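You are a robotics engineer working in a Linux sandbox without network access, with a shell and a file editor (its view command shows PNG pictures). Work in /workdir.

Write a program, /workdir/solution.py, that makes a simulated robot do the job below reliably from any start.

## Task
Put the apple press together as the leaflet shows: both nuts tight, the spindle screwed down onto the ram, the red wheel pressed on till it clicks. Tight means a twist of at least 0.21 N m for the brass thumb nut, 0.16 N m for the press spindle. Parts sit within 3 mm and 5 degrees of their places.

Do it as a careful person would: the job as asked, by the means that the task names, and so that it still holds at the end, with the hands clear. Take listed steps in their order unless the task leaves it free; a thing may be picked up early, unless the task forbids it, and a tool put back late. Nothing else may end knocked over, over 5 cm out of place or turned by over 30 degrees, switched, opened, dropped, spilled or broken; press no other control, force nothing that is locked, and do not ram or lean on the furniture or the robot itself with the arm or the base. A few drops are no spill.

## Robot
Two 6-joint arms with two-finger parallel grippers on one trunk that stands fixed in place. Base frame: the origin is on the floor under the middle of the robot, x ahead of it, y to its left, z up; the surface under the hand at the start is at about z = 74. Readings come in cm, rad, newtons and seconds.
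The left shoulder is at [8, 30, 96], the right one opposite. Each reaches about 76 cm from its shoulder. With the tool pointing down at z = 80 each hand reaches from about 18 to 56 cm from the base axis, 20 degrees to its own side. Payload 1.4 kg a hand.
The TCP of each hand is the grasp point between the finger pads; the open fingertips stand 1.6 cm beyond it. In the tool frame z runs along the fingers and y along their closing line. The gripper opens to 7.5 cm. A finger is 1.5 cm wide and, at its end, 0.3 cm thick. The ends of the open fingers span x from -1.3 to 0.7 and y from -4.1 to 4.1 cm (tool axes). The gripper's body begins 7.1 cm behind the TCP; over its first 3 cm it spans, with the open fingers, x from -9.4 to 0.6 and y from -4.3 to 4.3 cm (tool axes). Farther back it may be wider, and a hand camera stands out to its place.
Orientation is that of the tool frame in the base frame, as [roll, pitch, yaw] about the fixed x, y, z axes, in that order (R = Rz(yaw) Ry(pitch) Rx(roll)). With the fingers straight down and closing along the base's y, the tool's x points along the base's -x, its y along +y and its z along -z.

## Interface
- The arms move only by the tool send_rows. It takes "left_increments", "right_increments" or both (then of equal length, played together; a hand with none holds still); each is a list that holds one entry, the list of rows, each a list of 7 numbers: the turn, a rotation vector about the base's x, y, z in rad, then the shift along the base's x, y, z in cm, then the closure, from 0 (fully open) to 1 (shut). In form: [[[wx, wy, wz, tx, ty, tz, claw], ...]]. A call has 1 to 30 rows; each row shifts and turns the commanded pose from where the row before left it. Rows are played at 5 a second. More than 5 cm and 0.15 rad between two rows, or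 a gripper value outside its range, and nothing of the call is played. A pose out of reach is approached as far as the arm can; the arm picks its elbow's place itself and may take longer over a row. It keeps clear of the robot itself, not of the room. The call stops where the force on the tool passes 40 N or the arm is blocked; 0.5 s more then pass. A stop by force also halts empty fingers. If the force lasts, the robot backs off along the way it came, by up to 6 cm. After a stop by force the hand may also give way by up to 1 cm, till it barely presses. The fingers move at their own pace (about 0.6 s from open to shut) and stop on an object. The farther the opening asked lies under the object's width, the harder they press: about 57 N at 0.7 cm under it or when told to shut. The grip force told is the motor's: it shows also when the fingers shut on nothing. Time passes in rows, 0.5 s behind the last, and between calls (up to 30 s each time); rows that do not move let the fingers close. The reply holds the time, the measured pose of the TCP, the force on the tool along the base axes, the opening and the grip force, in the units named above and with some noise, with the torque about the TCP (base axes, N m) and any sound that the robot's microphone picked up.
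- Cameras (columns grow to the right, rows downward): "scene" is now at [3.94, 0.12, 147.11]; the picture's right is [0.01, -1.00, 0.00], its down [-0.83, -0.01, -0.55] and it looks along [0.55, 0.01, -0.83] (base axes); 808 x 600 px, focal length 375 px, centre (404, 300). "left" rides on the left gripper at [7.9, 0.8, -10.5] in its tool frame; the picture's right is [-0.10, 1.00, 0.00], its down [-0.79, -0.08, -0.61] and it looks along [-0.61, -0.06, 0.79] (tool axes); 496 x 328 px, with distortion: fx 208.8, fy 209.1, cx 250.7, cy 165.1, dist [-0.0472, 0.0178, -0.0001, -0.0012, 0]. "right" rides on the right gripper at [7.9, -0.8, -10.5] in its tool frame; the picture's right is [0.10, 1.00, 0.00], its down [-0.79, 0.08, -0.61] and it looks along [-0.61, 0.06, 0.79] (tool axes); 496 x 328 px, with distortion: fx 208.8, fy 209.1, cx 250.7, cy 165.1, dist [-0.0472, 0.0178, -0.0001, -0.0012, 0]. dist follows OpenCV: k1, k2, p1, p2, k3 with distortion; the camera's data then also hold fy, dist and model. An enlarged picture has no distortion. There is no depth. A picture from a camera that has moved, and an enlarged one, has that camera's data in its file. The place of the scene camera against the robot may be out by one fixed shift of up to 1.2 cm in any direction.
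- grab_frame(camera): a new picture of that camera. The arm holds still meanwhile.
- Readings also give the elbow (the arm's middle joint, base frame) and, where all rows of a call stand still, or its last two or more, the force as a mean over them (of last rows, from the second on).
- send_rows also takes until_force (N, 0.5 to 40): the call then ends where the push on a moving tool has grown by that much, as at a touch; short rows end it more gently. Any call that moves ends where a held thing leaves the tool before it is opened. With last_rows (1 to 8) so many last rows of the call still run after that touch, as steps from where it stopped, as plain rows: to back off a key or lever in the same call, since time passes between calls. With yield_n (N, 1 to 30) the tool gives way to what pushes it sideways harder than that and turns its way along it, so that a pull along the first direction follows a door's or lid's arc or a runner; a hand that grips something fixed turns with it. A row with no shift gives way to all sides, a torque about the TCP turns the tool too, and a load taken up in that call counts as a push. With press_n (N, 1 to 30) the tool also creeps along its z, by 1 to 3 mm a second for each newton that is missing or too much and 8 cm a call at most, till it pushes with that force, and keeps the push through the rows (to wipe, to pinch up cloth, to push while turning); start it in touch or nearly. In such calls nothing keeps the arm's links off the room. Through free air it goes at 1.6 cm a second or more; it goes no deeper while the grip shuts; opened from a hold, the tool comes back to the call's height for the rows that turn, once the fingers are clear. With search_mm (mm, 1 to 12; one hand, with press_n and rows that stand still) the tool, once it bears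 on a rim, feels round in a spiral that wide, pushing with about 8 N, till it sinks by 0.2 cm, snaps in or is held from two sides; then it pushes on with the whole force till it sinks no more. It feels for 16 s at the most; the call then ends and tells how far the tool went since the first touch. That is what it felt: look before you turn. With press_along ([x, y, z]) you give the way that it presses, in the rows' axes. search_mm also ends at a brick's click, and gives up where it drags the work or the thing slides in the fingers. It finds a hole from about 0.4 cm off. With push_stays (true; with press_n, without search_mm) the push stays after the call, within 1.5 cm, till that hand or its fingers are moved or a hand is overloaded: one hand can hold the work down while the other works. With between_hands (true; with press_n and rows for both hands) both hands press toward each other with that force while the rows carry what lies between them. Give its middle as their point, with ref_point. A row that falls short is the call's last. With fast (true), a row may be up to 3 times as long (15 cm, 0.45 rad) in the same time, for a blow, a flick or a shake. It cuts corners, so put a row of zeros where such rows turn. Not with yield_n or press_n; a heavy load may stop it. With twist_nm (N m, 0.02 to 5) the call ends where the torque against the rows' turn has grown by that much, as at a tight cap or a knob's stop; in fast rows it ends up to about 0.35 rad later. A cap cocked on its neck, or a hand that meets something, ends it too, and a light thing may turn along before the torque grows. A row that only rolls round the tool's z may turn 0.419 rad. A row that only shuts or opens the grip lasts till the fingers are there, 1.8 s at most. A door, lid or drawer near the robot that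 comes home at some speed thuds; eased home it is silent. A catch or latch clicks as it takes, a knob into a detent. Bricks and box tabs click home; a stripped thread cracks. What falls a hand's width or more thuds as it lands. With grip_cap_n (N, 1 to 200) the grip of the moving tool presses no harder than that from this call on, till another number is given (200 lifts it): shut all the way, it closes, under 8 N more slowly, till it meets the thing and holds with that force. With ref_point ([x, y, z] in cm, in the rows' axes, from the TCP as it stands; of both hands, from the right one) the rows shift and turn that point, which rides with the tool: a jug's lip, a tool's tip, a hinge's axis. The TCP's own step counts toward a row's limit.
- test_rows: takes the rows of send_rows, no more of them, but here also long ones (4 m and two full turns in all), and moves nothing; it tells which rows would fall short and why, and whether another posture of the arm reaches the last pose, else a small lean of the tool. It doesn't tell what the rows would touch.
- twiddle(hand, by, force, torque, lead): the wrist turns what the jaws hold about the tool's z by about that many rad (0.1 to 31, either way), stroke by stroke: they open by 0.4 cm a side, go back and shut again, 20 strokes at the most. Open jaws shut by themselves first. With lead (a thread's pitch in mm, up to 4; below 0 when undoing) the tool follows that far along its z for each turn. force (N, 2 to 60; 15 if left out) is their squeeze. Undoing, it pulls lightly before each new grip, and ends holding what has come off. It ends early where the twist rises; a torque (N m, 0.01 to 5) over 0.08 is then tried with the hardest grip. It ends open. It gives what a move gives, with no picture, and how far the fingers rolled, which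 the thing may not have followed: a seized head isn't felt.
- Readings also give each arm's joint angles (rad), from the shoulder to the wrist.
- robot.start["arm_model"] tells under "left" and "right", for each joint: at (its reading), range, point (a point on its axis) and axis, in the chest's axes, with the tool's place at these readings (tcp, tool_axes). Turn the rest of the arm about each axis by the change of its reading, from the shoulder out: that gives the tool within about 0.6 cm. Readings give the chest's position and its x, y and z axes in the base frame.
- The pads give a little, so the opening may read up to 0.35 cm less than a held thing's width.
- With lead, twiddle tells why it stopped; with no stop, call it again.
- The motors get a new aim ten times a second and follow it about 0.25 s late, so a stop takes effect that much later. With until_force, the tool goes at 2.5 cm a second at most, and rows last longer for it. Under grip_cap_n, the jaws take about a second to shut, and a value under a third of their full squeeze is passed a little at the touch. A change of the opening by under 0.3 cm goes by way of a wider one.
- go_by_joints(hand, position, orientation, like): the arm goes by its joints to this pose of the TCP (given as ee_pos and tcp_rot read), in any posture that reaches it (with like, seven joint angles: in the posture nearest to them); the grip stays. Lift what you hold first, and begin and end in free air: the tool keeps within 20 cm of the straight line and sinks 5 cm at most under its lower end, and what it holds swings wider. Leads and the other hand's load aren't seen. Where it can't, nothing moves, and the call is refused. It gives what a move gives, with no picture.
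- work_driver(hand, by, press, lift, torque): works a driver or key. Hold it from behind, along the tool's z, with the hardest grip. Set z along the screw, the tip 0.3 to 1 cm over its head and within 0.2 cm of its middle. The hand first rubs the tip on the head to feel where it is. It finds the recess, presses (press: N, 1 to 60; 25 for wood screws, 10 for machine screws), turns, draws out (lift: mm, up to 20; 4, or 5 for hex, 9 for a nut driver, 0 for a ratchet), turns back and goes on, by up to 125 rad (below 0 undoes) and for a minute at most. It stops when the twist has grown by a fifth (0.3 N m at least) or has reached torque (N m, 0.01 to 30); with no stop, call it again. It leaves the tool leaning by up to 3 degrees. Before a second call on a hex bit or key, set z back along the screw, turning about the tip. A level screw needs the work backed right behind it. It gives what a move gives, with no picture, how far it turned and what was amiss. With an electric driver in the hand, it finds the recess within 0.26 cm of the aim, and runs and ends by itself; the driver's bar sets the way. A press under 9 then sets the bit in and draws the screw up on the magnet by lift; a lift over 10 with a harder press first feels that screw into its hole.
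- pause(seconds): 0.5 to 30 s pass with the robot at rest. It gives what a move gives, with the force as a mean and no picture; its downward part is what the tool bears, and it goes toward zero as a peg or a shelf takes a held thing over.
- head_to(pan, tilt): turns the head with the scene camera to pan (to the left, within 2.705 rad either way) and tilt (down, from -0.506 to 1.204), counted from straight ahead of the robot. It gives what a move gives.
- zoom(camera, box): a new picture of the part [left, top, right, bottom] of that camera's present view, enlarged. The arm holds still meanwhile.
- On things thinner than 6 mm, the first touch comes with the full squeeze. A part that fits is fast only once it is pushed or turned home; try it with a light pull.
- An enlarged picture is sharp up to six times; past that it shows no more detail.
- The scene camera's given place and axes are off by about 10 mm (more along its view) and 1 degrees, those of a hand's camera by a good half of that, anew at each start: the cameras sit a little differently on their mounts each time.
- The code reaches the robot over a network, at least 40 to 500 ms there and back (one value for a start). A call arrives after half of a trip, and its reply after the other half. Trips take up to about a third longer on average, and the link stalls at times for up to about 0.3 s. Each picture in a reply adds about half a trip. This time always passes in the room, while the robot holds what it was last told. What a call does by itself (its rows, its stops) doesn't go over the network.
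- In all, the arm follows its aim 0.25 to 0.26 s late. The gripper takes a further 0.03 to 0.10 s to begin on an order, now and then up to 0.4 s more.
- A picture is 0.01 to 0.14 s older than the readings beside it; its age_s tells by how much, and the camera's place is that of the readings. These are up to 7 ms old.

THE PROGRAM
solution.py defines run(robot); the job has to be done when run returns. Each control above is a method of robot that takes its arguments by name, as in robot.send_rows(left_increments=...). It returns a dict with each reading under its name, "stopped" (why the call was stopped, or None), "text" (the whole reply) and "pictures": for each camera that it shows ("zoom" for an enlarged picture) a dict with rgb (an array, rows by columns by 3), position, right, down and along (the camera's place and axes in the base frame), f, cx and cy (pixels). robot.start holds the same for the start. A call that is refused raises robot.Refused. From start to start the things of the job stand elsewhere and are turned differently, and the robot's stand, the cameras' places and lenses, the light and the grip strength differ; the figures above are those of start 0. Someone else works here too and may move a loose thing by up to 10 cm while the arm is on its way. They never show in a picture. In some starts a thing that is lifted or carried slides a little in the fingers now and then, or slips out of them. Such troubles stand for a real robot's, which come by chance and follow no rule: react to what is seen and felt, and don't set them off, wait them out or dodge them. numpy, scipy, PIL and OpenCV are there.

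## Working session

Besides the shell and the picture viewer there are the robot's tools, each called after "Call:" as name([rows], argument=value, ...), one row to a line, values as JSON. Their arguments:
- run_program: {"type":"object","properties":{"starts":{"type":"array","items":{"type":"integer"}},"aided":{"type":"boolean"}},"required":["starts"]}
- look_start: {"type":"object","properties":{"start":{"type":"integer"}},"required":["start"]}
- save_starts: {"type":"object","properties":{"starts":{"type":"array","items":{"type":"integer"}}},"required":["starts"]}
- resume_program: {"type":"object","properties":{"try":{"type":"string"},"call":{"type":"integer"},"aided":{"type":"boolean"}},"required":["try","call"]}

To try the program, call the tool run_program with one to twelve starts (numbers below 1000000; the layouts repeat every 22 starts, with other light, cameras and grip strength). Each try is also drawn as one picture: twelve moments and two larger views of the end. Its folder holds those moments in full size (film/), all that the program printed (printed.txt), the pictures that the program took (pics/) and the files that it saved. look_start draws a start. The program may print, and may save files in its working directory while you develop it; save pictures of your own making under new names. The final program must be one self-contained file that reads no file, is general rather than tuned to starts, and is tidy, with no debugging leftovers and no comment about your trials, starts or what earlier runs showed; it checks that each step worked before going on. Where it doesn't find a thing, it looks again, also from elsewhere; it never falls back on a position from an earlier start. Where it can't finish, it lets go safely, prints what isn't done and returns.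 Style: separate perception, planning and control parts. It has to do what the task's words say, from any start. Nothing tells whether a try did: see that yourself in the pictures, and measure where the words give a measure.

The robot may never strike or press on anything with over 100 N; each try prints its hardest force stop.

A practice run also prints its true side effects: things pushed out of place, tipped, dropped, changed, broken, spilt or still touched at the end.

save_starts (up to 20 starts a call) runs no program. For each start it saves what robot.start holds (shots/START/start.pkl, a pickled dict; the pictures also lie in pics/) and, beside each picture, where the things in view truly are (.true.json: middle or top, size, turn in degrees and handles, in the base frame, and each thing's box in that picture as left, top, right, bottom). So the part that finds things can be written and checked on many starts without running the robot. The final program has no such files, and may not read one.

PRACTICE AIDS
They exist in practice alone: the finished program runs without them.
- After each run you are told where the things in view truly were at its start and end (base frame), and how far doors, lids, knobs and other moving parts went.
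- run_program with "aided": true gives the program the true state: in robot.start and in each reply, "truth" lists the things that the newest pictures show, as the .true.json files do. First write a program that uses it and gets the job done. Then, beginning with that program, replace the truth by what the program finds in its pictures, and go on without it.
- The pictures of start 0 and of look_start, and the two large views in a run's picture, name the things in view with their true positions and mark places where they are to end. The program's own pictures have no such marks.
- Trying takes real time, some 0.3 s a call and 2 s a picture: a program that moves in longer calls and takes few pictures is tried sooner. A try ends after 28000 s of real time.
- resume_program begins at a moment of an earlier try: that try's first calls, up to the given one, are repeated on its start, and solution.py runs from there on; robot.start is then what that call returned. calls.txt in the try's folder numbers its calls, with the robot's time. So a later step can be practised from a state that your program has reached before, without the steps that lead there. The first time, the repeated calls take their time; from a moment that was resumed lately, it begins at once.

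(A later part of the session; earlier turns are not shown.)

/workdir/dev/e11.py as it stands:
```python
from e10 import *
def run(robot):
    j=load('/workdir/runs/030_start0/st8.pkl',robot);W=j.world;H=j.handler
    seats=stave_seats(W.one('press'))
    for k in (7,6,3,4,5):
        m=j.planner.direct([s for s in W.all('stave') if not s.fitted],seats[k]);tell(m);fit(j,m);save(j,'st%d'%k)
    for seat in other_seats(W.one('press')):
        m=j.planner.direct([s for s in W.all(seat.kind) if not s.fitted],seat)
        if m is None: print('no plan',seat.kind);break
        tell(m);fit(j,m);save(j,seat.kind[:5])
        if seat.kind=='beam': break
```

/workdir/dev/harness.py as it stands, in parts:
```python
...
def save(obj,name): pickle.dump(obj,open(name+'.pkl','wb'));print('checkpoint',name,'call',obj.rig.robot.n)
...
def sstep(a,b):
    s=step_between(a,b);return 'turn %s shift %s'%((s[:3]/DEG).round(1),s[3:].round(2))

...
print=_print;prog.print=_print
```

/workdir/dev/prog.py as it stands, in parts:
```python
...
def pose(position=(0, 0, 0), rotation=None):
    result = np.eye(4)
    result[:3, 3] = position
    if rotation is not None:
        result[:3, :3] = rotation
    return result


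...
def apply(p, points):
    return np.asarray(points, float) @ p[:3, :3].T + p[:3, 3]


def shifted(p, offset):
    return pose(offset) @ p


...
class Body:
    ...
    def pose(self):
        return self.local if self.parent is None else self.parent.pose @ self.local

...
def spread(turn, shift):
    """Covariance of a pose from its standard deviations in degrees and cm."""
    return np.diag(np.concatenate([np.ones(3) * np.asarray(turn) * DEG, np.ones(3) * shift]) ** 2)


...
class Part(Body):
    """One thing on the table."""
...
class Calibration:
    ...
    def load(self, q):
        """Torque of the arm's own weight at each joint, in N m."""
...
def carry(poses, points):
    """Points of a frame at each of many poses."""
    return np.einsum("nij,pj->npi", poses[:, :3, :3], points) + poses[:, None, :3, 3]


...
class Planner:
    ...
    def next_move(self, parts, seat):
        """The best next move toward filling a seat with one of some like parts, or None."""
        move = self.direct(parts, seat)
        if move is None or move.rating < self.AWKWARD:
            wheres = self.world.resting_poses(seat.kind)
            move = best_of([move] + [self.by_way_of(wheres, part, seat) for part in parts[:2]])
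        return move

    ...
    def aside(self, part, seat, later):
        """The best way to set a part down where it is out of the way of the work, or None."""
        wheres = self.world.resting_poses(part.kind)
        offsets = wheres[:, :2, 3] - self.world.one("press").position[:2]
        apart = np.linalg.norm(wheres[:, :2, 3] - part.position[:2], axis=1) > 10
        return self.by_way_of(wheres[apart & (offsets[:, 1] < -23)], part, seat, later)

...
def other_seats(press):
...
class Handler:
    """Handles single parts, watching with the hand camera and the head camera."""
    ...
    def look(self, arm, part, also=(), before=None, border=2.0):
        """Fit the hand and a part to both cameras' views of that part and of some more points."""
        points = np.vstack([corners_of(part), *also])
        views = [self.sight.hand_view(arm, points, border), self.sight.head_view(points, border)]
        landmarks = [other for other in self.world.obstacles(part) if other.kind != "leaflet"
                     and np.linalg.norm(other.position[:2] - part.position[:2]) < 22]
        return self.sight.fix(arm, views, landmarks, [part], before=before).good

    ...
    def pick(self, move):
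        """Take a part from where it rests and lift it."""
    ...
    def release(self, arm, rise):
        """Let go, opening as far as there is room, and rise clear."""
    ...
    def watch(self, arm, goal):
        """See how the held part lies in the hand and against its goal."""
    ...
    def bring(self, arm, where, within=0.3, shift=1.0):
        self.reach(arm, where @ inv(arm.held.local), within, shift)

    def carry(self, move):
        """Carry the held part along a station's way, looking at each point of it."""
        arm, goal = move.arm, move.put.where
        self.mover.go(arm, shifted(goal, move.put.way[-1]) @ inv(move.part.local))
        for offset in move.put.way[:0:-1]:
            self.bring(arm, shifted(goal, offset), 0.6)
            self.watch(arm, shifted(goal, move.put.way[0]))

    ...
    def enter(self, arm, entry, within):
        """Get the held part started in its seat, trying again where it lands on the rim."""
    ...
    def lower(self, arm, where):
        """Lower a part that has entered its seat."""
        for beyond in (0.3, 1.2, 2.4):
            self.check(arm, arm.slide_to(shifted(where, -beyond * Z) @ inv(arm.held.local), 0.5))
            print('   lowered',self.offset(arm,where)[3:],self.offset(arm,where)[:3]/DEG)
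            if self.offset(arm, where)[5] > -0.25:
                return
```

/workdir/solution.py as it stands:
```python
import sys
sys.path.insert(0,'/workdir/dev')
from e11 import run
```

```bash
cd /workdir && cat > dev/e12.py <<'EOF'
from e6 import *
def tell(m):
    g=m.grasp;print('PLAN',m.part.kind,m.arm.name,'w',g.width,'lean',g.lean,'pinch',apply(g.tool,PINCH).round(1),'early',m.put.early,'%.1f/%.1f'%(m.get.rating,m.put.rating),'to',m.put.where[:3,3].round(1),'call',m.arm.rig.robot.n)
_reach=Handler.reach
def reach(self,arm,target,*a,**k):
    n=arm.rig.robot.n;_reach(self,arm,target,*a,**k)
    if arm.held is not None: print('   reach',arm.rig.robot.n-n,sstep(arm.pose@pose(PINCH),target@pose(PINCH)),'lead',(arm.lead/DEG).round(1),'F',arm.force,'w',arm.width)
Handler.reach=reach
def fit(j,m):
    H=j.handler;arm,seat,goal,part=m.arm,m.station,m.put.where,m.part
    H.pick(m);H.carry(m)
    if isinstance(seat,Seat): H.enter(arm,shifted(goal,seat.depth*Z),seat.within)
    else: H.bring(arm,shifted(goal,1.5*Z));H.watch(arm,goal)
    H.lower(arm,shifted(goal,m.put.early*Z));H.release(arm,5 if part.kind=='stave' else 4)
    part.local=goal;part.cov=spread((1.5,1.5,2),(.15,.15,.6));ok=H.look(arm,part);print('RESULT',ok,sstep(goal,part.pose));part.fitted=isinstance(seat,Seat)
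def prepare(path,robot):
    j=load(path,robot);W=j.world
    for p in W.parts:
        if p.kind in('press','rack','block','leaflet'): p.fitted=True
    if not hasattr(W,'floor'): W.floor=pickle.load(open('/workdir/dev/world0.pkl','rb')).floor
    return j
def run(robot):
    j=prepare('/workdir/runs/031_start0/st5.pkl',robot);W=j.world;P=j.planner
    seats=other_seats(W.one('press'))
    m=P.aside(W.one('spindle'),seats[6],[Part(s.kind,s.where) for s in seats[:6]])
    for seat in seats[:4]:
        while True:
            m=P.next_move([s for s in W.all(seat.kind) if not s.fitted],seat);tell(m);fit(j,m);save(j,'c%d'%j.rig.robot.n)
            if m.station is seat: break
EOF
sed -i '/m=P.aside/d' dev/e12.py; sed -i 's/from e11 import/from e12 import/' solution.py
```

```text
(no output)
```

Call:
resume_program(try="031_start0", call=434)

```text
start 0: the program ran to its end; ended at 1037 s after 146 calls; force stops 0; side effects: none; picture: runs/032_start0/film.png
truly, at the start (base frame, cm): oak stave middle [34.3, 33.3, 79.6], turned -90.0 degrees; oak stave middle [34.3, 29.1, 79.6], turned -90.0 degrees; oak stave middle [34.3, 24.9, 79.6], turned -90.0 degrees; oak stave middle [34.3, 20.7, 79.6], turned -90.0 degrees; oak stave middle [39.5, 33.3, 79.6], turned -90.0 degrees; oak stave middle [39.5, 29.1, 79.6], turned -90.0 degrees; oak stave middle [39.5, 24.9, 79.6], turned -90.0 degrees; oak stave middle [39.5, 20.7, 79.6], turned -90.0 degrees; oak stave middle [44.7, 33.3, 79.6], turned -90.0 degrees; oak stave middle [44.7, 29.1, 79.6], turned -90.0 degrees; oak stave middle [44.7, 24.9, 79.6], turned -90.0 degrees; oak stave middle [44.7, 20.7, 79.6], turned -90.0 degrees; black hoop middle [58.7, 24.9, 74.8], turned 89.0 degrees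; flanged hoop middle [63.2, -29.2, 74.8], turned 173.0 degrees; pressing ram middle [40.4, -19.7, 78.9], turned 99.0 degrees; cross beam middle [30.8, -25.8, 75.6], turned -90.0 degrees
truly, at the end (base frame, cm): oak stave middle [47.2, 2.8, 83.0], turned -120.0 degrees; oak stave middle [52.0, 5.6, 83.0], turned -180.0 degrees; oak stave middle [49.2, -4.8, 83.0], turned 150.0 degrees; oak stave middle [52.0, -5.6, 83.0], turned 180.0 degrees; oak stave middle [56.8, -2.8, 83.0], turned -120.0 degrees; oak stave middle [54.8, 4.9, 83.0], turned -30.0 degrees; oak stave middle [56.8, 2.8, 83.0], turned -60.0 degrees; oak stave middle [47.2, -2.8, 83.0], turned 120.0 degrees; oak stave middle [54.8, -4.8, 83.0], turned -150.0 degrees; oak stave middle [46.5, 0.0, 83.0], turned -90.0 degrees; oak stave middle [43.5, 12.2, 75.2], turned 175.0 degrees; black hoop middle [52.2, 0.0, 80.8], turned 0.0 degrees; flanged hoop middle [52.2, 0.1, 87.5], turned 180.0 degrees; pressing ram middle [52.2, 0.1, 84.9], turned 111.0 degrees; cross beam middle [52.1, 0.0, 93.1], turned -90.0 degrees; brass thumb nut middle [49.2, -19.0, 74.8], turned 92.0 degrees
```

```bash
cd /workdir && cut -c1-200 runs/032_start0/log.txt | head -70; tail -5 runs/032_start0/printed.txt
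```

```text
PLAN black hoop left w 0.26 lean 0 pinch [4.6 4.6 0.8] early 0.0 -0.4/-0.4 to [40. 56. 74.] call 434
 fix 0 l ok rack 1.00/147 black hoop 0.97/827 | hand turn [ 0.   0.1 -0. ] shift [-0.24 -0.03  0.07] | turn [ 0.  -0.   0.1] shift [ 0.02  0.02 -0.  ] 0.2s
 fix 2 l ok rack 0.86/143 black hoop 0.95/722 | hand turn [ 0.  -0.1 -0. ] shift [-0.03 -0.06  0.1 ] | turn [0.  0.  0.1] shift [-0.  0. -0.] 0.2s
   reach 0 turn [-0.4 -0.3 -0.3] shift [ 0.11 -0.29  0.1 ] lead [-0.  -1.1  0.1  0.2 -0.2  0.5] F [13.2  9.6 -1. ] w 0.29
 fix 4 l ok black hoop 0.89/433 | hand turn [ 0.3 -0.1  0.1] shift [0.03 0.01 0.08] | turn [-0.2 -0.3 -3.1] shift [-0.37  0.02 -0.06] 0.1s
   reach 3 turn [-0.  -0.  -0.1] shift [ 0.07 -0.14 -0.01] lead [-0.3 -0.9 -0.2  0.3  0.3 -0.4] F [ 8.   6.7 -4. ] w 0.29
 fix 6 l ok black hoop 0.97/518 | hand turn [ 0.2 -0.   0.1] shift [ 0.03  0.04 -0.01] | turn [-0.1  0.2 -3.3] shift [-0.35  0.02  0.05] 0.2s
   lowered [-0.02 -0.19 -0.02] [-0.23  0.1  -0.08]
 fix 8 l ok black hoop 0.95/574 | hand turn [ 0.1 -0.1 -0.1] shift [0.03 0.02 0.02] | turn [0.3 0.1 0.2] shift [-0.03  0.14  0.08] 0.2s
RESULT True turn [0.3 0.1 0.2] shift [-0.03  0.14  0.08]
checkpoint c459 call 459
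PLAN black hoop left w 0.96 lean -45 pinch [8.4 0.  1.1] early 0 -0.2/-0.2 to [52.2 -0.  80. ] call 459
 fix 10 l ok black hoop 0.96/605 | hand turn [-0.   0.2  0. ] shift [ 0.03 -0.01  0.04] | turn [ 0. -0. -0.] shift [-0.  0. -0.] 0.2s
 fix 12 l ok black hoop 0.95/509 | hand turn [ 0.2 -0.1  0. ] shift [-0.03 -0.04  0.01] | turn [-0.  0.  0.] shift [ 0. -0. -0.] 0.1s
   reach 0 turn [-0.1 -0.7 -0. ] shift [ 0.06 -0.09  0.26] lead [-0.3  0.5  0.7 -0.9  0.7 -0.2] F [ 1.5 -0.2  0.8] w 0.96
 fix 14 l ok press 0.94/502 black hoop 0.98/222 | hand turn [-0.   0.1 -0.2] shift [-0.02 -0.04 -0.09] | turn [0.1 2.9 0.2] shift [ 0.56 -0.03  0.22] 0.4s
   reach 1 turn [ 0.3 -0.6 -0. ] shift [-0.05 -0.13  0.08] lead [-0.6  0.6  0.5 -0.7  1.1  0.4] F [ 1.7 -2.4  0.8] w 0.96
 fix 16 l ok press 0.92/531 black hoop 0.99/218 | hand turn [ 0.  0. -0.] shift [ 0.04  0.03 -0.04] | turn [0.1 0.1 0.1] shift [ 0.01 -0.03  0.  ] 0.3s
 fix 18 l ok press 0.92/553 black hoop 0.95/209 | hand turn [-0.   0.  -0.1] shift [-0.03 -0.08 -0.03] | turn [-0.   0.1  0.2] shift [ 0.01 -0.02  0.01] 0.3s
   before dip [-0.05  0.01] [ 0.42 -0.82  0.07] h 0.56
   after dip [ 0.15 -0.27  1.73] [-1.53 -2.63 -0.01]
   lowered [-0.05 -0.02 -0.01] [-0.06 -0.08 -0.26]
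 fix 20 l ok press 0.81/851 black hoop 0.96/185 | hand turn [-0.1  0.  -0.2] shift [ 0.01 -0.   -0.01] | turn [-0.1  0.5  0. ] shift [ 0.14  0.03 -0.08] 0.5s
RESULT True turn [-0.1  0.5  0. ] shift [ 0.14  0.03 -0.08]
checkpoint c494 call 494
PLAN flanged hoop right w 0.96 lean -35 pinch [8.4 0.  1.1] early 0.0 -0.2/-0.1 to [52.2 -0.1 86.6] call 494
 fix 22 r ok block 0.00/0 flanged hoop 0.93/965 | hand turn [ 0.  -0.2  0.1] shift [-0.11  0.18  0.15] | turn [ 0.   0.1 -0. ] shift [ 0.02 -0.03 -0.01] 0.3s
 fix 24 r ok block 0.00/0 flanged hoop 0.94/810 | hand turn [-0.1  0.1 -0. ] shift [ 0.   -0.03  0.02] | turn [ 0.   0.  -0.1] shift [ 0.   -0.01 -0.  ] 0.2s
   reach 1 turn [ 0.3 -1.  -0.3] shift [0.31 0.05 0.5 ] lead [-0.1 -1.2  0.3 -0.8 -0.9 -0.4] F [ 4.8  5.1 -1.3] w 0.96
 fix 26 r ok press 0.91/807 flanged hoop 0.92/274 | hand turn [0.  0.  0.2] shift [-0.14  0.08 -0.12] | turn [-0.3  0.1 -0.2] shift [0.02 0.05 0.01] 0.6s
   reach 1 turn [ 0.1 -0.8 -0.2] shift [0.24 0.09 0.1 ] lead [-0.1  0.8  0.5 -1.  -0.9  0.4] F [1.4 2.5 0.4] w 0.96
 fix 28 r ok press 0.90/844 flanged hoop 0.92/271 | hand turn [-0.  0. -0.] shift [ 0.08 -0.1  -0.03] | turn [-0.2 -0.1 -0.3] shift [-0.02  0.04  0.03] 0.5s
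 fix 30 r ok press 0.90/820 flanged hoop 0.95/279 | hand turn [-0.   0.1 -0. ] shift [ 0.03 -0.09 -0.06] | turn [-0.1  0.1 -0.2] shift [0.   0.03 0.02] 0.5s
   before dip [0.03 0.06] [-0.14 -0.81  0.02] h 0.51
   after dip [-0.01  0.08  1.18] [ 0.94 -1.96  0.1 ]
   lowered [-0.32 -0.09 -0.1 ] [-0.18  0.52  0.01]
 fix 32 r ok press 0.91/1067 flanged hoop 0.97/458 | hand turn [ 0.1 -0.   0. ] shift [ 0.05 -0.02  0.1 ] | turn [ 0.   0.2 -0.2] shift [0.24 0.07 0.08] 0.5s
RESULT True turn [ 0.   0.2 -0.2] shift [0.24 0.07 0.08]
checkpoint c528 call 528
PLAN ram right w 2.96 lean -34 pinch [0.  0.  7.6] early 0 -0.0/-0.1 to [52.2 -0.  80. ] call 528
 fix 34 r ok stave 0.00/0 ram 0.97/423 | hand turn [-0.  -0.1  0.1] shift [ 0.02 -0.02  0.01] | turn [-0. -0.  0.] shift [-0.01 -0.    0.  ] 0.2s
   reach 0 turn [0.  0.1 0.1] shift [ 0.05  0.1  -0.1 ] lead [ 0.2  1.2 -1.   0.5 -0.2  0.3] F [-5.8 -3.4 -3.6] w 2.88
 fix 36 r ok press 0.85/491 ram 0.85/380 | hand turn [-0.   0.1 -0.1] shift [-0.02  0.   -0.01] | turn [-0.3 -0.2  0.2] shift [-0.1   0.04 -0.17] 0.4s
   reach 2 turn [-0.1 -0.2  0.1] shift [ 0.06  0.03 -0.09] lead [ 0.2 -0.8 -0.2 -0.1  0.2  0.2] F [-3.8 -2.7 -5. ] w 2.88
 fix 38 r ok press 0.86/574 ram 0.84/372 | hand turn [ 0. -0. -0.] shift [ 0.01 -0.04  0.03] | turn [-0.2  0.   0.2] shift [ 0.    0.04 -0.01] 0.4s
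 fix 40 r ok press 0.86/560 ram 0.82/366 | hand turn [0.1 0.  0. ] shift [-0.01  0.04  0.01] | turn [-0.2 -0.   0.2] shift [0.   0.04 0.01] 0.4s
   before dip [-0.01 -0.02] [-0.22  0.04  0.01] h 0.96
   after dip [0.1  0.04 1.52] [ 1.19 -2.08 -0.1 ]
   lowered [-0.29 -0.13 -0.15] [-0.32  0.45  0.19]
 fix 42 r ok press 0.92/984 ram 0.89/269 | hand turn [-0.1  0.1 -0.1] shift [ 0.04  0.06 -0.03] | turn [0.1 0.5 0. ] shift [0.15 0.1  0.08] 0.6s
RESULT True turn [0.1 0.5 0. ] shift [0.15 0.1  0.08]
checkpoint c552 call 552
PLAN beam left w 3.6 lean -50 pinch [0.  0.  1.2] early 0 -0.2/-0.3 to [52.2 -0.1 91.5] call 552
 fix 44 l ok block 0.91/61 beam 0.96/528 | hand turn [ 0.  0. -0.] shift [ 0.02  0.06 -0.07] | turn [-0.  0.  0.] shift [-0. -0.  0.] 0.2s
 fix 46 l ok block 0.94/76 beam 0.96/389 | hand turn [-0.1 -0.  -0. ] shift [-0.01  0.04  0.07] | turn [-0.  0.  0.] shift [-0. -0.  0.] 0.2s
   reach 0 turn [-0.4 -0.3  0.1] shift [ 0.   -0.01  0.27] lead [ 0.2  0.2  0.5 -0.6 -0.4  0.1] F [-1.5  0.4 -3.1] w 3.58
 fix 48 l ok press 0.95/356 beam 0.98/391 | hand turn [-0.  0. -0.] shift [-0.15  0.   -0.01] | turn [0.2 0.  0.1] shift [ 0.03 -0.04  0.02] 0.3s
   reach 4 turn [ 0.1  0.2 -0. ] shift [-0.02 -0.02 -0.3 ] lead [-0.1 -0.7 -0.   0.1 -0.3  0.4] F [-2.8  1.  -4.1] w 3.58
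 fix 50 l ok press 0.92/381 beam 0.97/387 | hand turn [-0.  0. -0.] shift [ 0.01 -0.01  0.04] | turn [0.2 0.  0. ] shift [-0.05 -0.02 -0.02] 0.3s
   before dip [0.01 0.01] [ 0.14  0.03 -0.09] h 1.22
   after dip [-0.02 -0.03  1.79] [-1.12 -2.94 -0.15]
   lowered [-0.08  0.02 -0.08] [ 0.11  0.11 -0.07]
 fix 52 l ok press 0.89/570 beam 0.96/513 | hand turn [0.1 0.  0. ] shift [ 0.02 -0.04 -0.06] | turn [0.  0.2 0.2] shift [0.06 0.02 0.05] 0.5s
RESULT True turn [0.  0.2 0.2] shift [0.06 0.02 0.05]
checkpoint c580 call 580
```

```bash
cd /workdir; ls; wc -l src/*.py; ls dev; ls runs | tail -5; ls runs/032_start0 | head -50
```

```text
__pycache__
build.py
dev
mont.py
ov.py
pics
runs
shots
solution.py
src
start0
v
    80 src/10_geometry.py
   175 src/20_solids.py
    81 src/30_kinematics.py
   291 src/40_edges.py
   154 src/50_models.py
    74 src/55_world.py
   157 src/57_search.py
    90 src/60_calibration.py
   225 src/70_arm.py
    74 src/75_sight.py
    87 src/77_survey.py
   117 src/80_routes.py
    99 src/82_grasps.py
   164 src/83_planner.py
    38 src/84_seats.py
    97 src/85_moves.py
   184 src/87_handling.py
  2187 total
__pycache__
cam0.pkl
cam1.pkl
data.py
dims.py
e1.py
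e10.py
e11.py
e12.py
e2.py
e3.py
e4.py
e5.py
e6.py
e7.py
e8.py
e9.py
grip.pkl
harness.py
lib0.py
photos0.pkl
photos1.pkl
prog.py
t1.py
t10.py
t11.py
t12.py
t13.py
t14.py
t15.py
t16.py
t17.py
t2.py
t20.py
t21.py
t22.py
t23.py
t3.py
t30.py
t31.py
t4.py
t40.py
t41.py
t42.py
t43.py
t44.py
t45.py
t46.py
t47.py
t5.py
t6.py
t7.py
t8.py
t9.py
world0.pkl
world1.pkl
world10.pkl
world11.pkl
world12.pkl
world13.pkl
world14.pkl
world15.pkl
world16.pkl
world17.pkl
world18.pkl
world19.pkl
world2.pkl
world3.pkl
world4.pkl
world5.pkl
world6.pkl
world7.pkl
world8.pkl
world9.pkl
028_start0
029_start0
030_start0
031_start0
032_start0
c459.pkl
c494.pkl
c528.pkl
c552.pkl
c580.pkl
calls.txt
film
film.png
log.txt
ov_000.jpg
ov_001.jpg
ov_002.jpg
ov_003.jpg
ov_004.jpg
ov_005.jpg
ov_006.jpg
ov_007.jpg
ov_008.jpg
ov_009.jpg
ov_010.jpg
ov_011.jpg
ov_012.jpg
ov_013.jpg
ov_014.jpg
ov_015.jpg
ov_016.jpg
ov_017.jpg
ov_018.jpg
ov_019.jpg
ov_020.jpg
ov_021.jpg
ov_022.jpg
ov_023.jpg
ov_024.jpg
ov_025.jpg
ov_026.jpg
ov_027.jpg
ov_028.jpg
ov_029.jpg
ov_030.jpg
ov_031.jpg
ov_032.jpg
ov_033.jpg
ov_034.jpg
ov_035.jpg
ov_036.jpg
ov_037.jpg
ov_038.jpg
ov_039.jpg
ov_040.jpg
```

```bash
cd /workdir; cat src/10_geometry.py src/20_solids.py src/30_kinematics.py
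```

```text
import functools
import itertools

import cv2
import numpy as np
from scipy.linalg import block_diag, eigh
from scipy.spatial import ConvexHull, KDTree
from scipy.spatial.transform import Rotation

# =============================================================================
# Geometry. Lengths are in cm, angles in rad, poses are 4 x 4 matrices.
# =============================================================================

X, Y, Z = np.eye(3)
DEG = np.pi / 180


def unit(v):
    v = np.asarray(v, float)
    return v / np.maximum(np.linalg.norm(v, axis=-1, keepdims=True), 1e-12)


def rot(vector):
    """Rotation matrix of a rotation vector."""
    return Rotation.from_rotvec(np.array(vector, float)).as_matrix()


def rotvec(matrix):
    return Rotation.from_matrix(np.array(matrix)).as_rotvec()


def pose(position=(0, 0, 0), rotation=None):
    result = np.eye(4)
    result[:3, 3] = position
    if rotation is not None:
        result[:3, :3] = rotation
    return result


def upright(x, y, z, yaw=0.0):
    return pose((x, y, z), rot(Z * yaw))


def inv(p):
    return pose(-p[:3, :3].T @ p[:3, 3], p[:3, :3].T)


def apply(p, points):
    return np.asarray(points, float) @ p[:3, :3].T + p[:3, 3]


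def shifted(p, offset):
    return pose(offset) @ p


def turned(p, vector, about):
    """The pose turned by a rotation vector about a point."""
    r = rot(vector)
    return pose(np.asarray(about) - r @ about, r) @ p


def step_between(a, b):
    """Turn and shift, in base axes, that lead from pose a to pose b."""
    return np.concatenate([rotvec(b[:3, :3] @ a[:3, :3].T), b[:3, 3] - a[:3, 3]])


def stepped(p, step):
    return pose(p[:3, 3] + step[3:], rot(step[:3]) @ p[:3, :3])


def yaw_of(p):
    return np.arctan2(p[1, 0], p[0, 0])


def tilt_of(p):
    return np.arccos(np.clip(p[2, 2], -1, 1))


def wrap(angle, period=2 * np.pi):
    return (angle + period / 2) % period - period / 2


# =============================================================================
# Solids and bodies
# =============================================================================

RED, WOOD, BRASS, STEEL, BLACK, ROBOT, TABLE, ROOM = range(8)


class Solid:
    """A convex piece or a tube, in the frame of the body that it belongs to."""

    def __init__(self, material, low, high, at):
        self.material = material
        self.at = np.eye(4) if at is None else at
        self.from_body = inv(self.at)
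        self.centre = apply(self.at, (np.asarray(low) + high) / 2)
        self.reach = np.linalg.norm(np.asarray(high) - low) / 2
        corners = apply(self.at, list(itertools.product(*zip(low, high))))
        self.low, self.high = corners.min(0), corners.max(0)


class Hull(Solid):
    """The convex hull of some corners; its edges may be bevelled."""

    def __init__(self, material, corners, at=None, bevel=0.0):
        self.corners, self.bevel = np.array(corners, float), bevel
        super().__init__(material, self.corners.min(0), self.corners.max(0), at)
        planes = ConvexHull(self.corners).equations
        self.planes = planes[np.sort(np.unique(planes.round(5) + 0.0, axis=0, return_index=True)[1])]
        touches = np.abs(self.corners @ self.planes[:, :3].T + self.planes[:, 3]) < 1e-4
        self.sides = np.array([(i, j, *np.flatnonzero(touches[i] & touches[j])[:2])
                               for i, j in itertools.combinations(range(len(self.corners)), 2)
                               if np.sum(touches[i] & touches[j]) >= 2])

    def distance(self, points):
        return (apply(self.from_body, points) @ self.planes[:, :3].T + self.planes[:, 3]).max(-1)

    def hit(self, eye, rays):
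        """Distance along each ray to the surface (inf for a miss) and the normal there."""
        normals = self.planes[:, :3] @ self.at[:3, :3].T
        height = self.planes[:, :3] @ apply(self.from_body, eye) + self.planes[:, 3]
        slope = rays @ normals.T
        t = -height / np.where(np.abs(slope) < 1e-9, 1e-9, slope)
        entering = np.where(slope <= -1e-9, t, -np.inf)
        enter, leave = entering.max(1), np.where(slope > -1e-9, t, np.inf).min(1)
        return np.where((enter < leave) & (enter > 0), enter, np.inf), normals[entering.argmax(1)]

    def edges(self, eye, spacing):
        """Points along the sharp edges, the edges' directions, and the steps from there to the edges as they are seen."""
        starts, spans = self.corners[self.sides[:, 0]], self.corners[self.sides[:, 1]] - self.corners[self.sides[:, 0]]
        counts = (np.linalg.norm(spans, axis=1) / spacing + 0.3).astype(int)
        side = np.repeat(np.arange(len(counts)), counts)
        share = (np.cumsum(counts)[side] - np.arange(len(side)) - 0.5) / counts[side]
        points = apply(self.at, starts[side] + share[:, None] * spans[side])
        first, second = (self.planes[self.sides[side, k], :3] @ self.at[:3, :3].T for k in (2, 3))
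        a, b = (np.sum(normal * (eye - points), 1, keepdims=True) for normal in (first, second))
        insets = -self.bevel * np.where(a * b > 0, (first + second) / 2, np.where(np.abs(a) > np.abs(b), first, second))
        return points, unit(spans[side]) @ self.at[:3, :3].T, insets


class Tube(Solid):
    """A cylinder along z, with or without a bore."""

    def __init__(self, material, radius, bottom, top, bore=0.0, at=None):
        super().__init__(material, (-radius, -radius, bottom), (radius, radius, top), at)
        self.radius, self.bore, self.bottom, self.top = radius, bore, bottom, top
        self.reach = np.hypot(radius, (top - bottom) / 2)

    def distance(self, points):
        p = apply(self.from_body, points)
        r = np.hypot(p[..., 0], p[..., 1])
        side = np.maximum(r - self.radius, self.bore - r) if self.bore else r - self.radius
        ends = np.maximum(p[..., 2] - self.top, self.bottom - p[..., 2])
        return np.where((side > 0) & (ends > 0), np.hypot(side, ends), np.maximum(side, ends))

    def hit(self, eye, rays):
        eye, rays = apply(self.from_body, eye), rays @ self.at[:3, :3]
        above = eye[2] > self.top
        t = ((self.top if above else self.bottom) - eye[2]) / np.where(rays[:, 2] == 0, 1e-9, rays[:, 2])
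        r = np.linalg.norm(eye[:2] + t[:, None] * rays[:, :2], axis=1)
        best = np.where((t > 0) & (r < self.radius) & (r >= self.bore), t, np.inf)
        normals = np.tile(Z if above else -Z, (len(rays), 1))
        a, b = np.maximum(np.sum(rays[:, :2] ** 2, 1), 1e-12), rays[:, :2] @ eye[:2]
        for radius, sign in ((self.radius, 1), (self.bore, -1))[:2 if self.bore else 1]:
            square = b ** 2 - a * (eye[:2] @ eye[:2] - radius ** 2)
            t = (-b - sign * np.sqrt(np.maximum(square, 0))) / a
            p = eye + t[:, None] * rays
            nearer = (square > 0) & (t > 0) & (t < best) & (p[:, 2] > self.bottom) & (p[:, 2] < self.top)
            best[nearer] = t[nearer]
            normals[nearer] = sign * p[nearer] * (1, 1, 0) / radius
        return best, normals @ self.at[:3, :3].T

    def edges(self, eye, spacing):
        eye = apply(self.from_body, eye)
        points, tangents = [], []
        for radius in (self.radius, self.bore)[:2 if self.bore else 1]:
            ring = circle(1, max(8, int(2 * np.pi * radius / spacing)))
            for height in (self.bottom, self.top):
                points.append(radius * ring + height * Z)
                tangents.append(np.cross(Z, ring))
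        count = int((self.top - self.bottom) / spacing + 0.3)
        away = np.hypot(eye[0], eye[1])
        for sign in (-1, 1) if away > self.radius and count else ():
            angle = np.arctan2(eye[1], eye[0]) + sign * np.arccos(self.radius / away)
            heights = self.bottom + (np.arange(count) + 0.5) / count * (self.top - self.bottom)
            points.append(self.radius * heading(angle) + np.outer(heights, Z))
            tangents.append(np.tile(Z, (count, 1)))
        points = apply(self.at, np.vstack(points))
        return points, np.vstack(tangents) @ self.at[:3, :3].T, np.zeros_like(points)


def heading(angle):
    return np.stack([np.cos(angle), np.sin(angle), np.zeros_like(angle)], -1)


def circle(radius, count, start=0.0):
    return radius * heading(start + np.arange(count) * 2 * np.pi / count)


def prism(material, outline, bottom, top, at=None):
    return Hull(material, [(p[0], p[1], z) for z in (bottom, top) for p in outline], at)


def box(material, xs, ys, zs, at=None, bevel=0.0):
    return Hull(material, list(itertools.product(xs, ys, zs)), at, bevel)


def rod(a, b, radius):
    """A round bar of unknown colour from a to b."""
    along = unit(b - a)
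    across = unit(np.cross(along, (0.31, 0.83, 0.46)))
    at = pose(a, np.column_stack([across, np.cross(along, across), along]))
    return Tube(ROOM, radius, -radius, np.linalg.norm(b - a) + radius, at=at)


class Body:
    """A rigid thing: its solids, its pose in its parent's frame and the covariance of that pose."""

    def __init__(self, name, solids, local=None, parent=None, cov=None):
        self.name, self.solids, self.parent = name, solids, parent
        self.local = np.eye(4) if local is None else local
        self.cov = cov

    @property
    def pose(self):
        return self.local if self.parent is None else self.parent.pose @ self.local

    @property
    def position(self):
        return self.pose[:3, 3]

    def bounds(self):
        """Middle and half sizes of a box along the base's axes that holds the body."""
        low, high = np.min([s.low for s in self.solids], 0), np.max([s.high for s in self.solids], 0)
        return apply(self.pose, (low + high) / 2), np.abs(self.pose[:3, :3]) @ (high - low) / 2

    def lineage(self):
        return [self] + (self.parent.lineage() if self.parent else [])

    def attach(self, parent):
        """Hand the body over to another parent without moving it."""
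        where = self.pose
        self.parent = parent
        self.local = where if parent is None else inv(parent.pose) @ where


def corners_of(body):
    middle, reach = body.bounds()
    return middle + reach * np.array(list(itertools.product((-1, 1), repeat=3)))


def spread(turn, shift):
    """Covariance of a pose from its standard deviations in degrees and cm."""
    return np.diag(np.concatenate([np.ones(3) * np.asarray(turn) * DEG, np.ones(3) * shift]) ** 2)


# =============================================================================
# Arm kinematics
# =============================================================================

class Chain:
    """Closed-form kinematics of one arm.

    The six angles are: azimuth, shoulder, elbow, wrist pitch, wrist yaw and
    roll, each counted the same way for both arms.
    """

    SHOULDER_OUT, UPPER, FORE, FORE_BEND = 2.0, 26.4, 25.224, 0.2402
    WRIST, HAND, CRANK = 7.4, 16.63, 4.4

    def __init__(self, model, chest):
        self.origin = np.array([*model["point"][0][:2], model["point"][1][2]]) + chest
        azimuth_sign = np.sign(model["axis"][0][2])
        ranges = np.array(model["range"])[[0, 1, 3, 4, 5, 6]]
        ranges[0] = np.sort(ranges[0] * azimuth_sign)
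        ranges[4] -= np.pi / 2
        self.low, self.high = ranges.T

    def frames(self, q):
        """Origins of the six joints and rotations of the links behind them."""
        q = np.asarray(q, float)

        def about(axis, angle):
            return rot(np.multiply.outer(angle, axis))

        r1 = about(Z, q[..., 0])
        r2 = r1 @ about(Y, q[..., 1])
        r3 = r2 @ about(Y, q[..., 2])
        r4 = r3 @ about(Y, q[..., 3])
        r5 = r4 @ about(-X, q[..., 4])
        r6 = r5 @ about(Z, q[..., 5])
        shoulder = self.origin + self.SHOULDER_OUT * r1[..., 0]
        elbow = shoulder + self.UPPER * r2[..., 2]
        wrist = elbow + r3 @ (self.FORE * np.array([-np.sin(self.FORE_BEND), 0, np.cos(self.FORE_BEND)]))
        flange = wrist + self.WRIST * r4[..., 2]
        origin = np.broadcast_to(self.origin, shoulder.shape)
        return (origin, shoulder, elbow, wrist, flange, flange), (r1, r2, r3, r4, r5, r6)

    def forward(self, q):
        points, rotations = self.frames(q)
        tool = np.zeros(np.shape(q)[:-1] + (4, 4))
        tool[..., :3, :3] = rotations[5]
        tool[..., :3, 3] = points[5] + rotations[5] @ np.array([self.CRANK, 0, self.HAND])
        tool[..., 3, 3] = 1
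        return tool

    def inverse(self, tool):
        """Angles for tool poses, and how far the elbow keeps from being stretched (below 0: out of reach)."""
        x, z = tool[..., :3, 0], tool[..., :3, 2]
        flange = tool[..., :3, 3] - self.CRANK * x - self.HAND * z - self.origin
        azimuth = np.arctan2(flange[..., 1], flange[..., 0])
        c, s = np.cos(azimuth), np.sin(azimuth)
        yaw = np.arcsin(np.clip(-s * z[..., 0] + c * z[..., 1], -1, 1))
        pitch = np.arctan2(c * z[..., 0] + s * z[..., 1], z[..., 2]) % (2 * np.pi)
        out = np.hypot(flange[..., 0], flange[..., 1]) - self.SHOULDER_OUT - self.WRIST * np.sin(pitch)
        up = flange[..., 2] - self.WRIST * np.cos(pitch)
        cosine = (out ** 2 + up ** 2 - self.UPPER ** 2 - self.FORE ** 2) / (2 * self.UPPER * self.FORE)
        bend = np.arccos(np.clip(cosine, -1, 1))
        shoulder = np.arctan2(out, up) - np.arctan2(self.FORE * np.sin(bend), self.UPPER + self.FORE * np.cos(bend))
        elbow = bend + self.FORE_BEND
        x0 = np.stack([c * np.cos(pitch), s * np.cos(pitch), -np.sin(pitch)], -1)
        roll = np.arctan2(np.sum(np.cross(x0, x) * z, -1), np.sum(x0 * x, -1))
        q = np.stack([azimuth, shoulder, elbow, pitch - shoulder - elbow, yaw, roll], -1)
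        return q, np.where(cosine < 1, 0.5 * (bend - 0.2), 0.9 - cosine)

    def margin(self, q):
        """How far joint angles keep from their limits."""
        return np.minimum(q - self.low, self.high - q).min(-1)

    def jacobian(self, q):
        """Turn and shift of the tool for a unit turn of each joint."""
        points, r = self.frames(q)
        axes = np.array([Z, r[1][:, 1], r[2][:, 1], r[3][:, 1], -r[4][:, 0], r[5][:, 2]])
        lever = self.forward(q)[:3, 3] - np.array(points)
        return np.hstack([axes, np.cross(axes, lever)]).T
```

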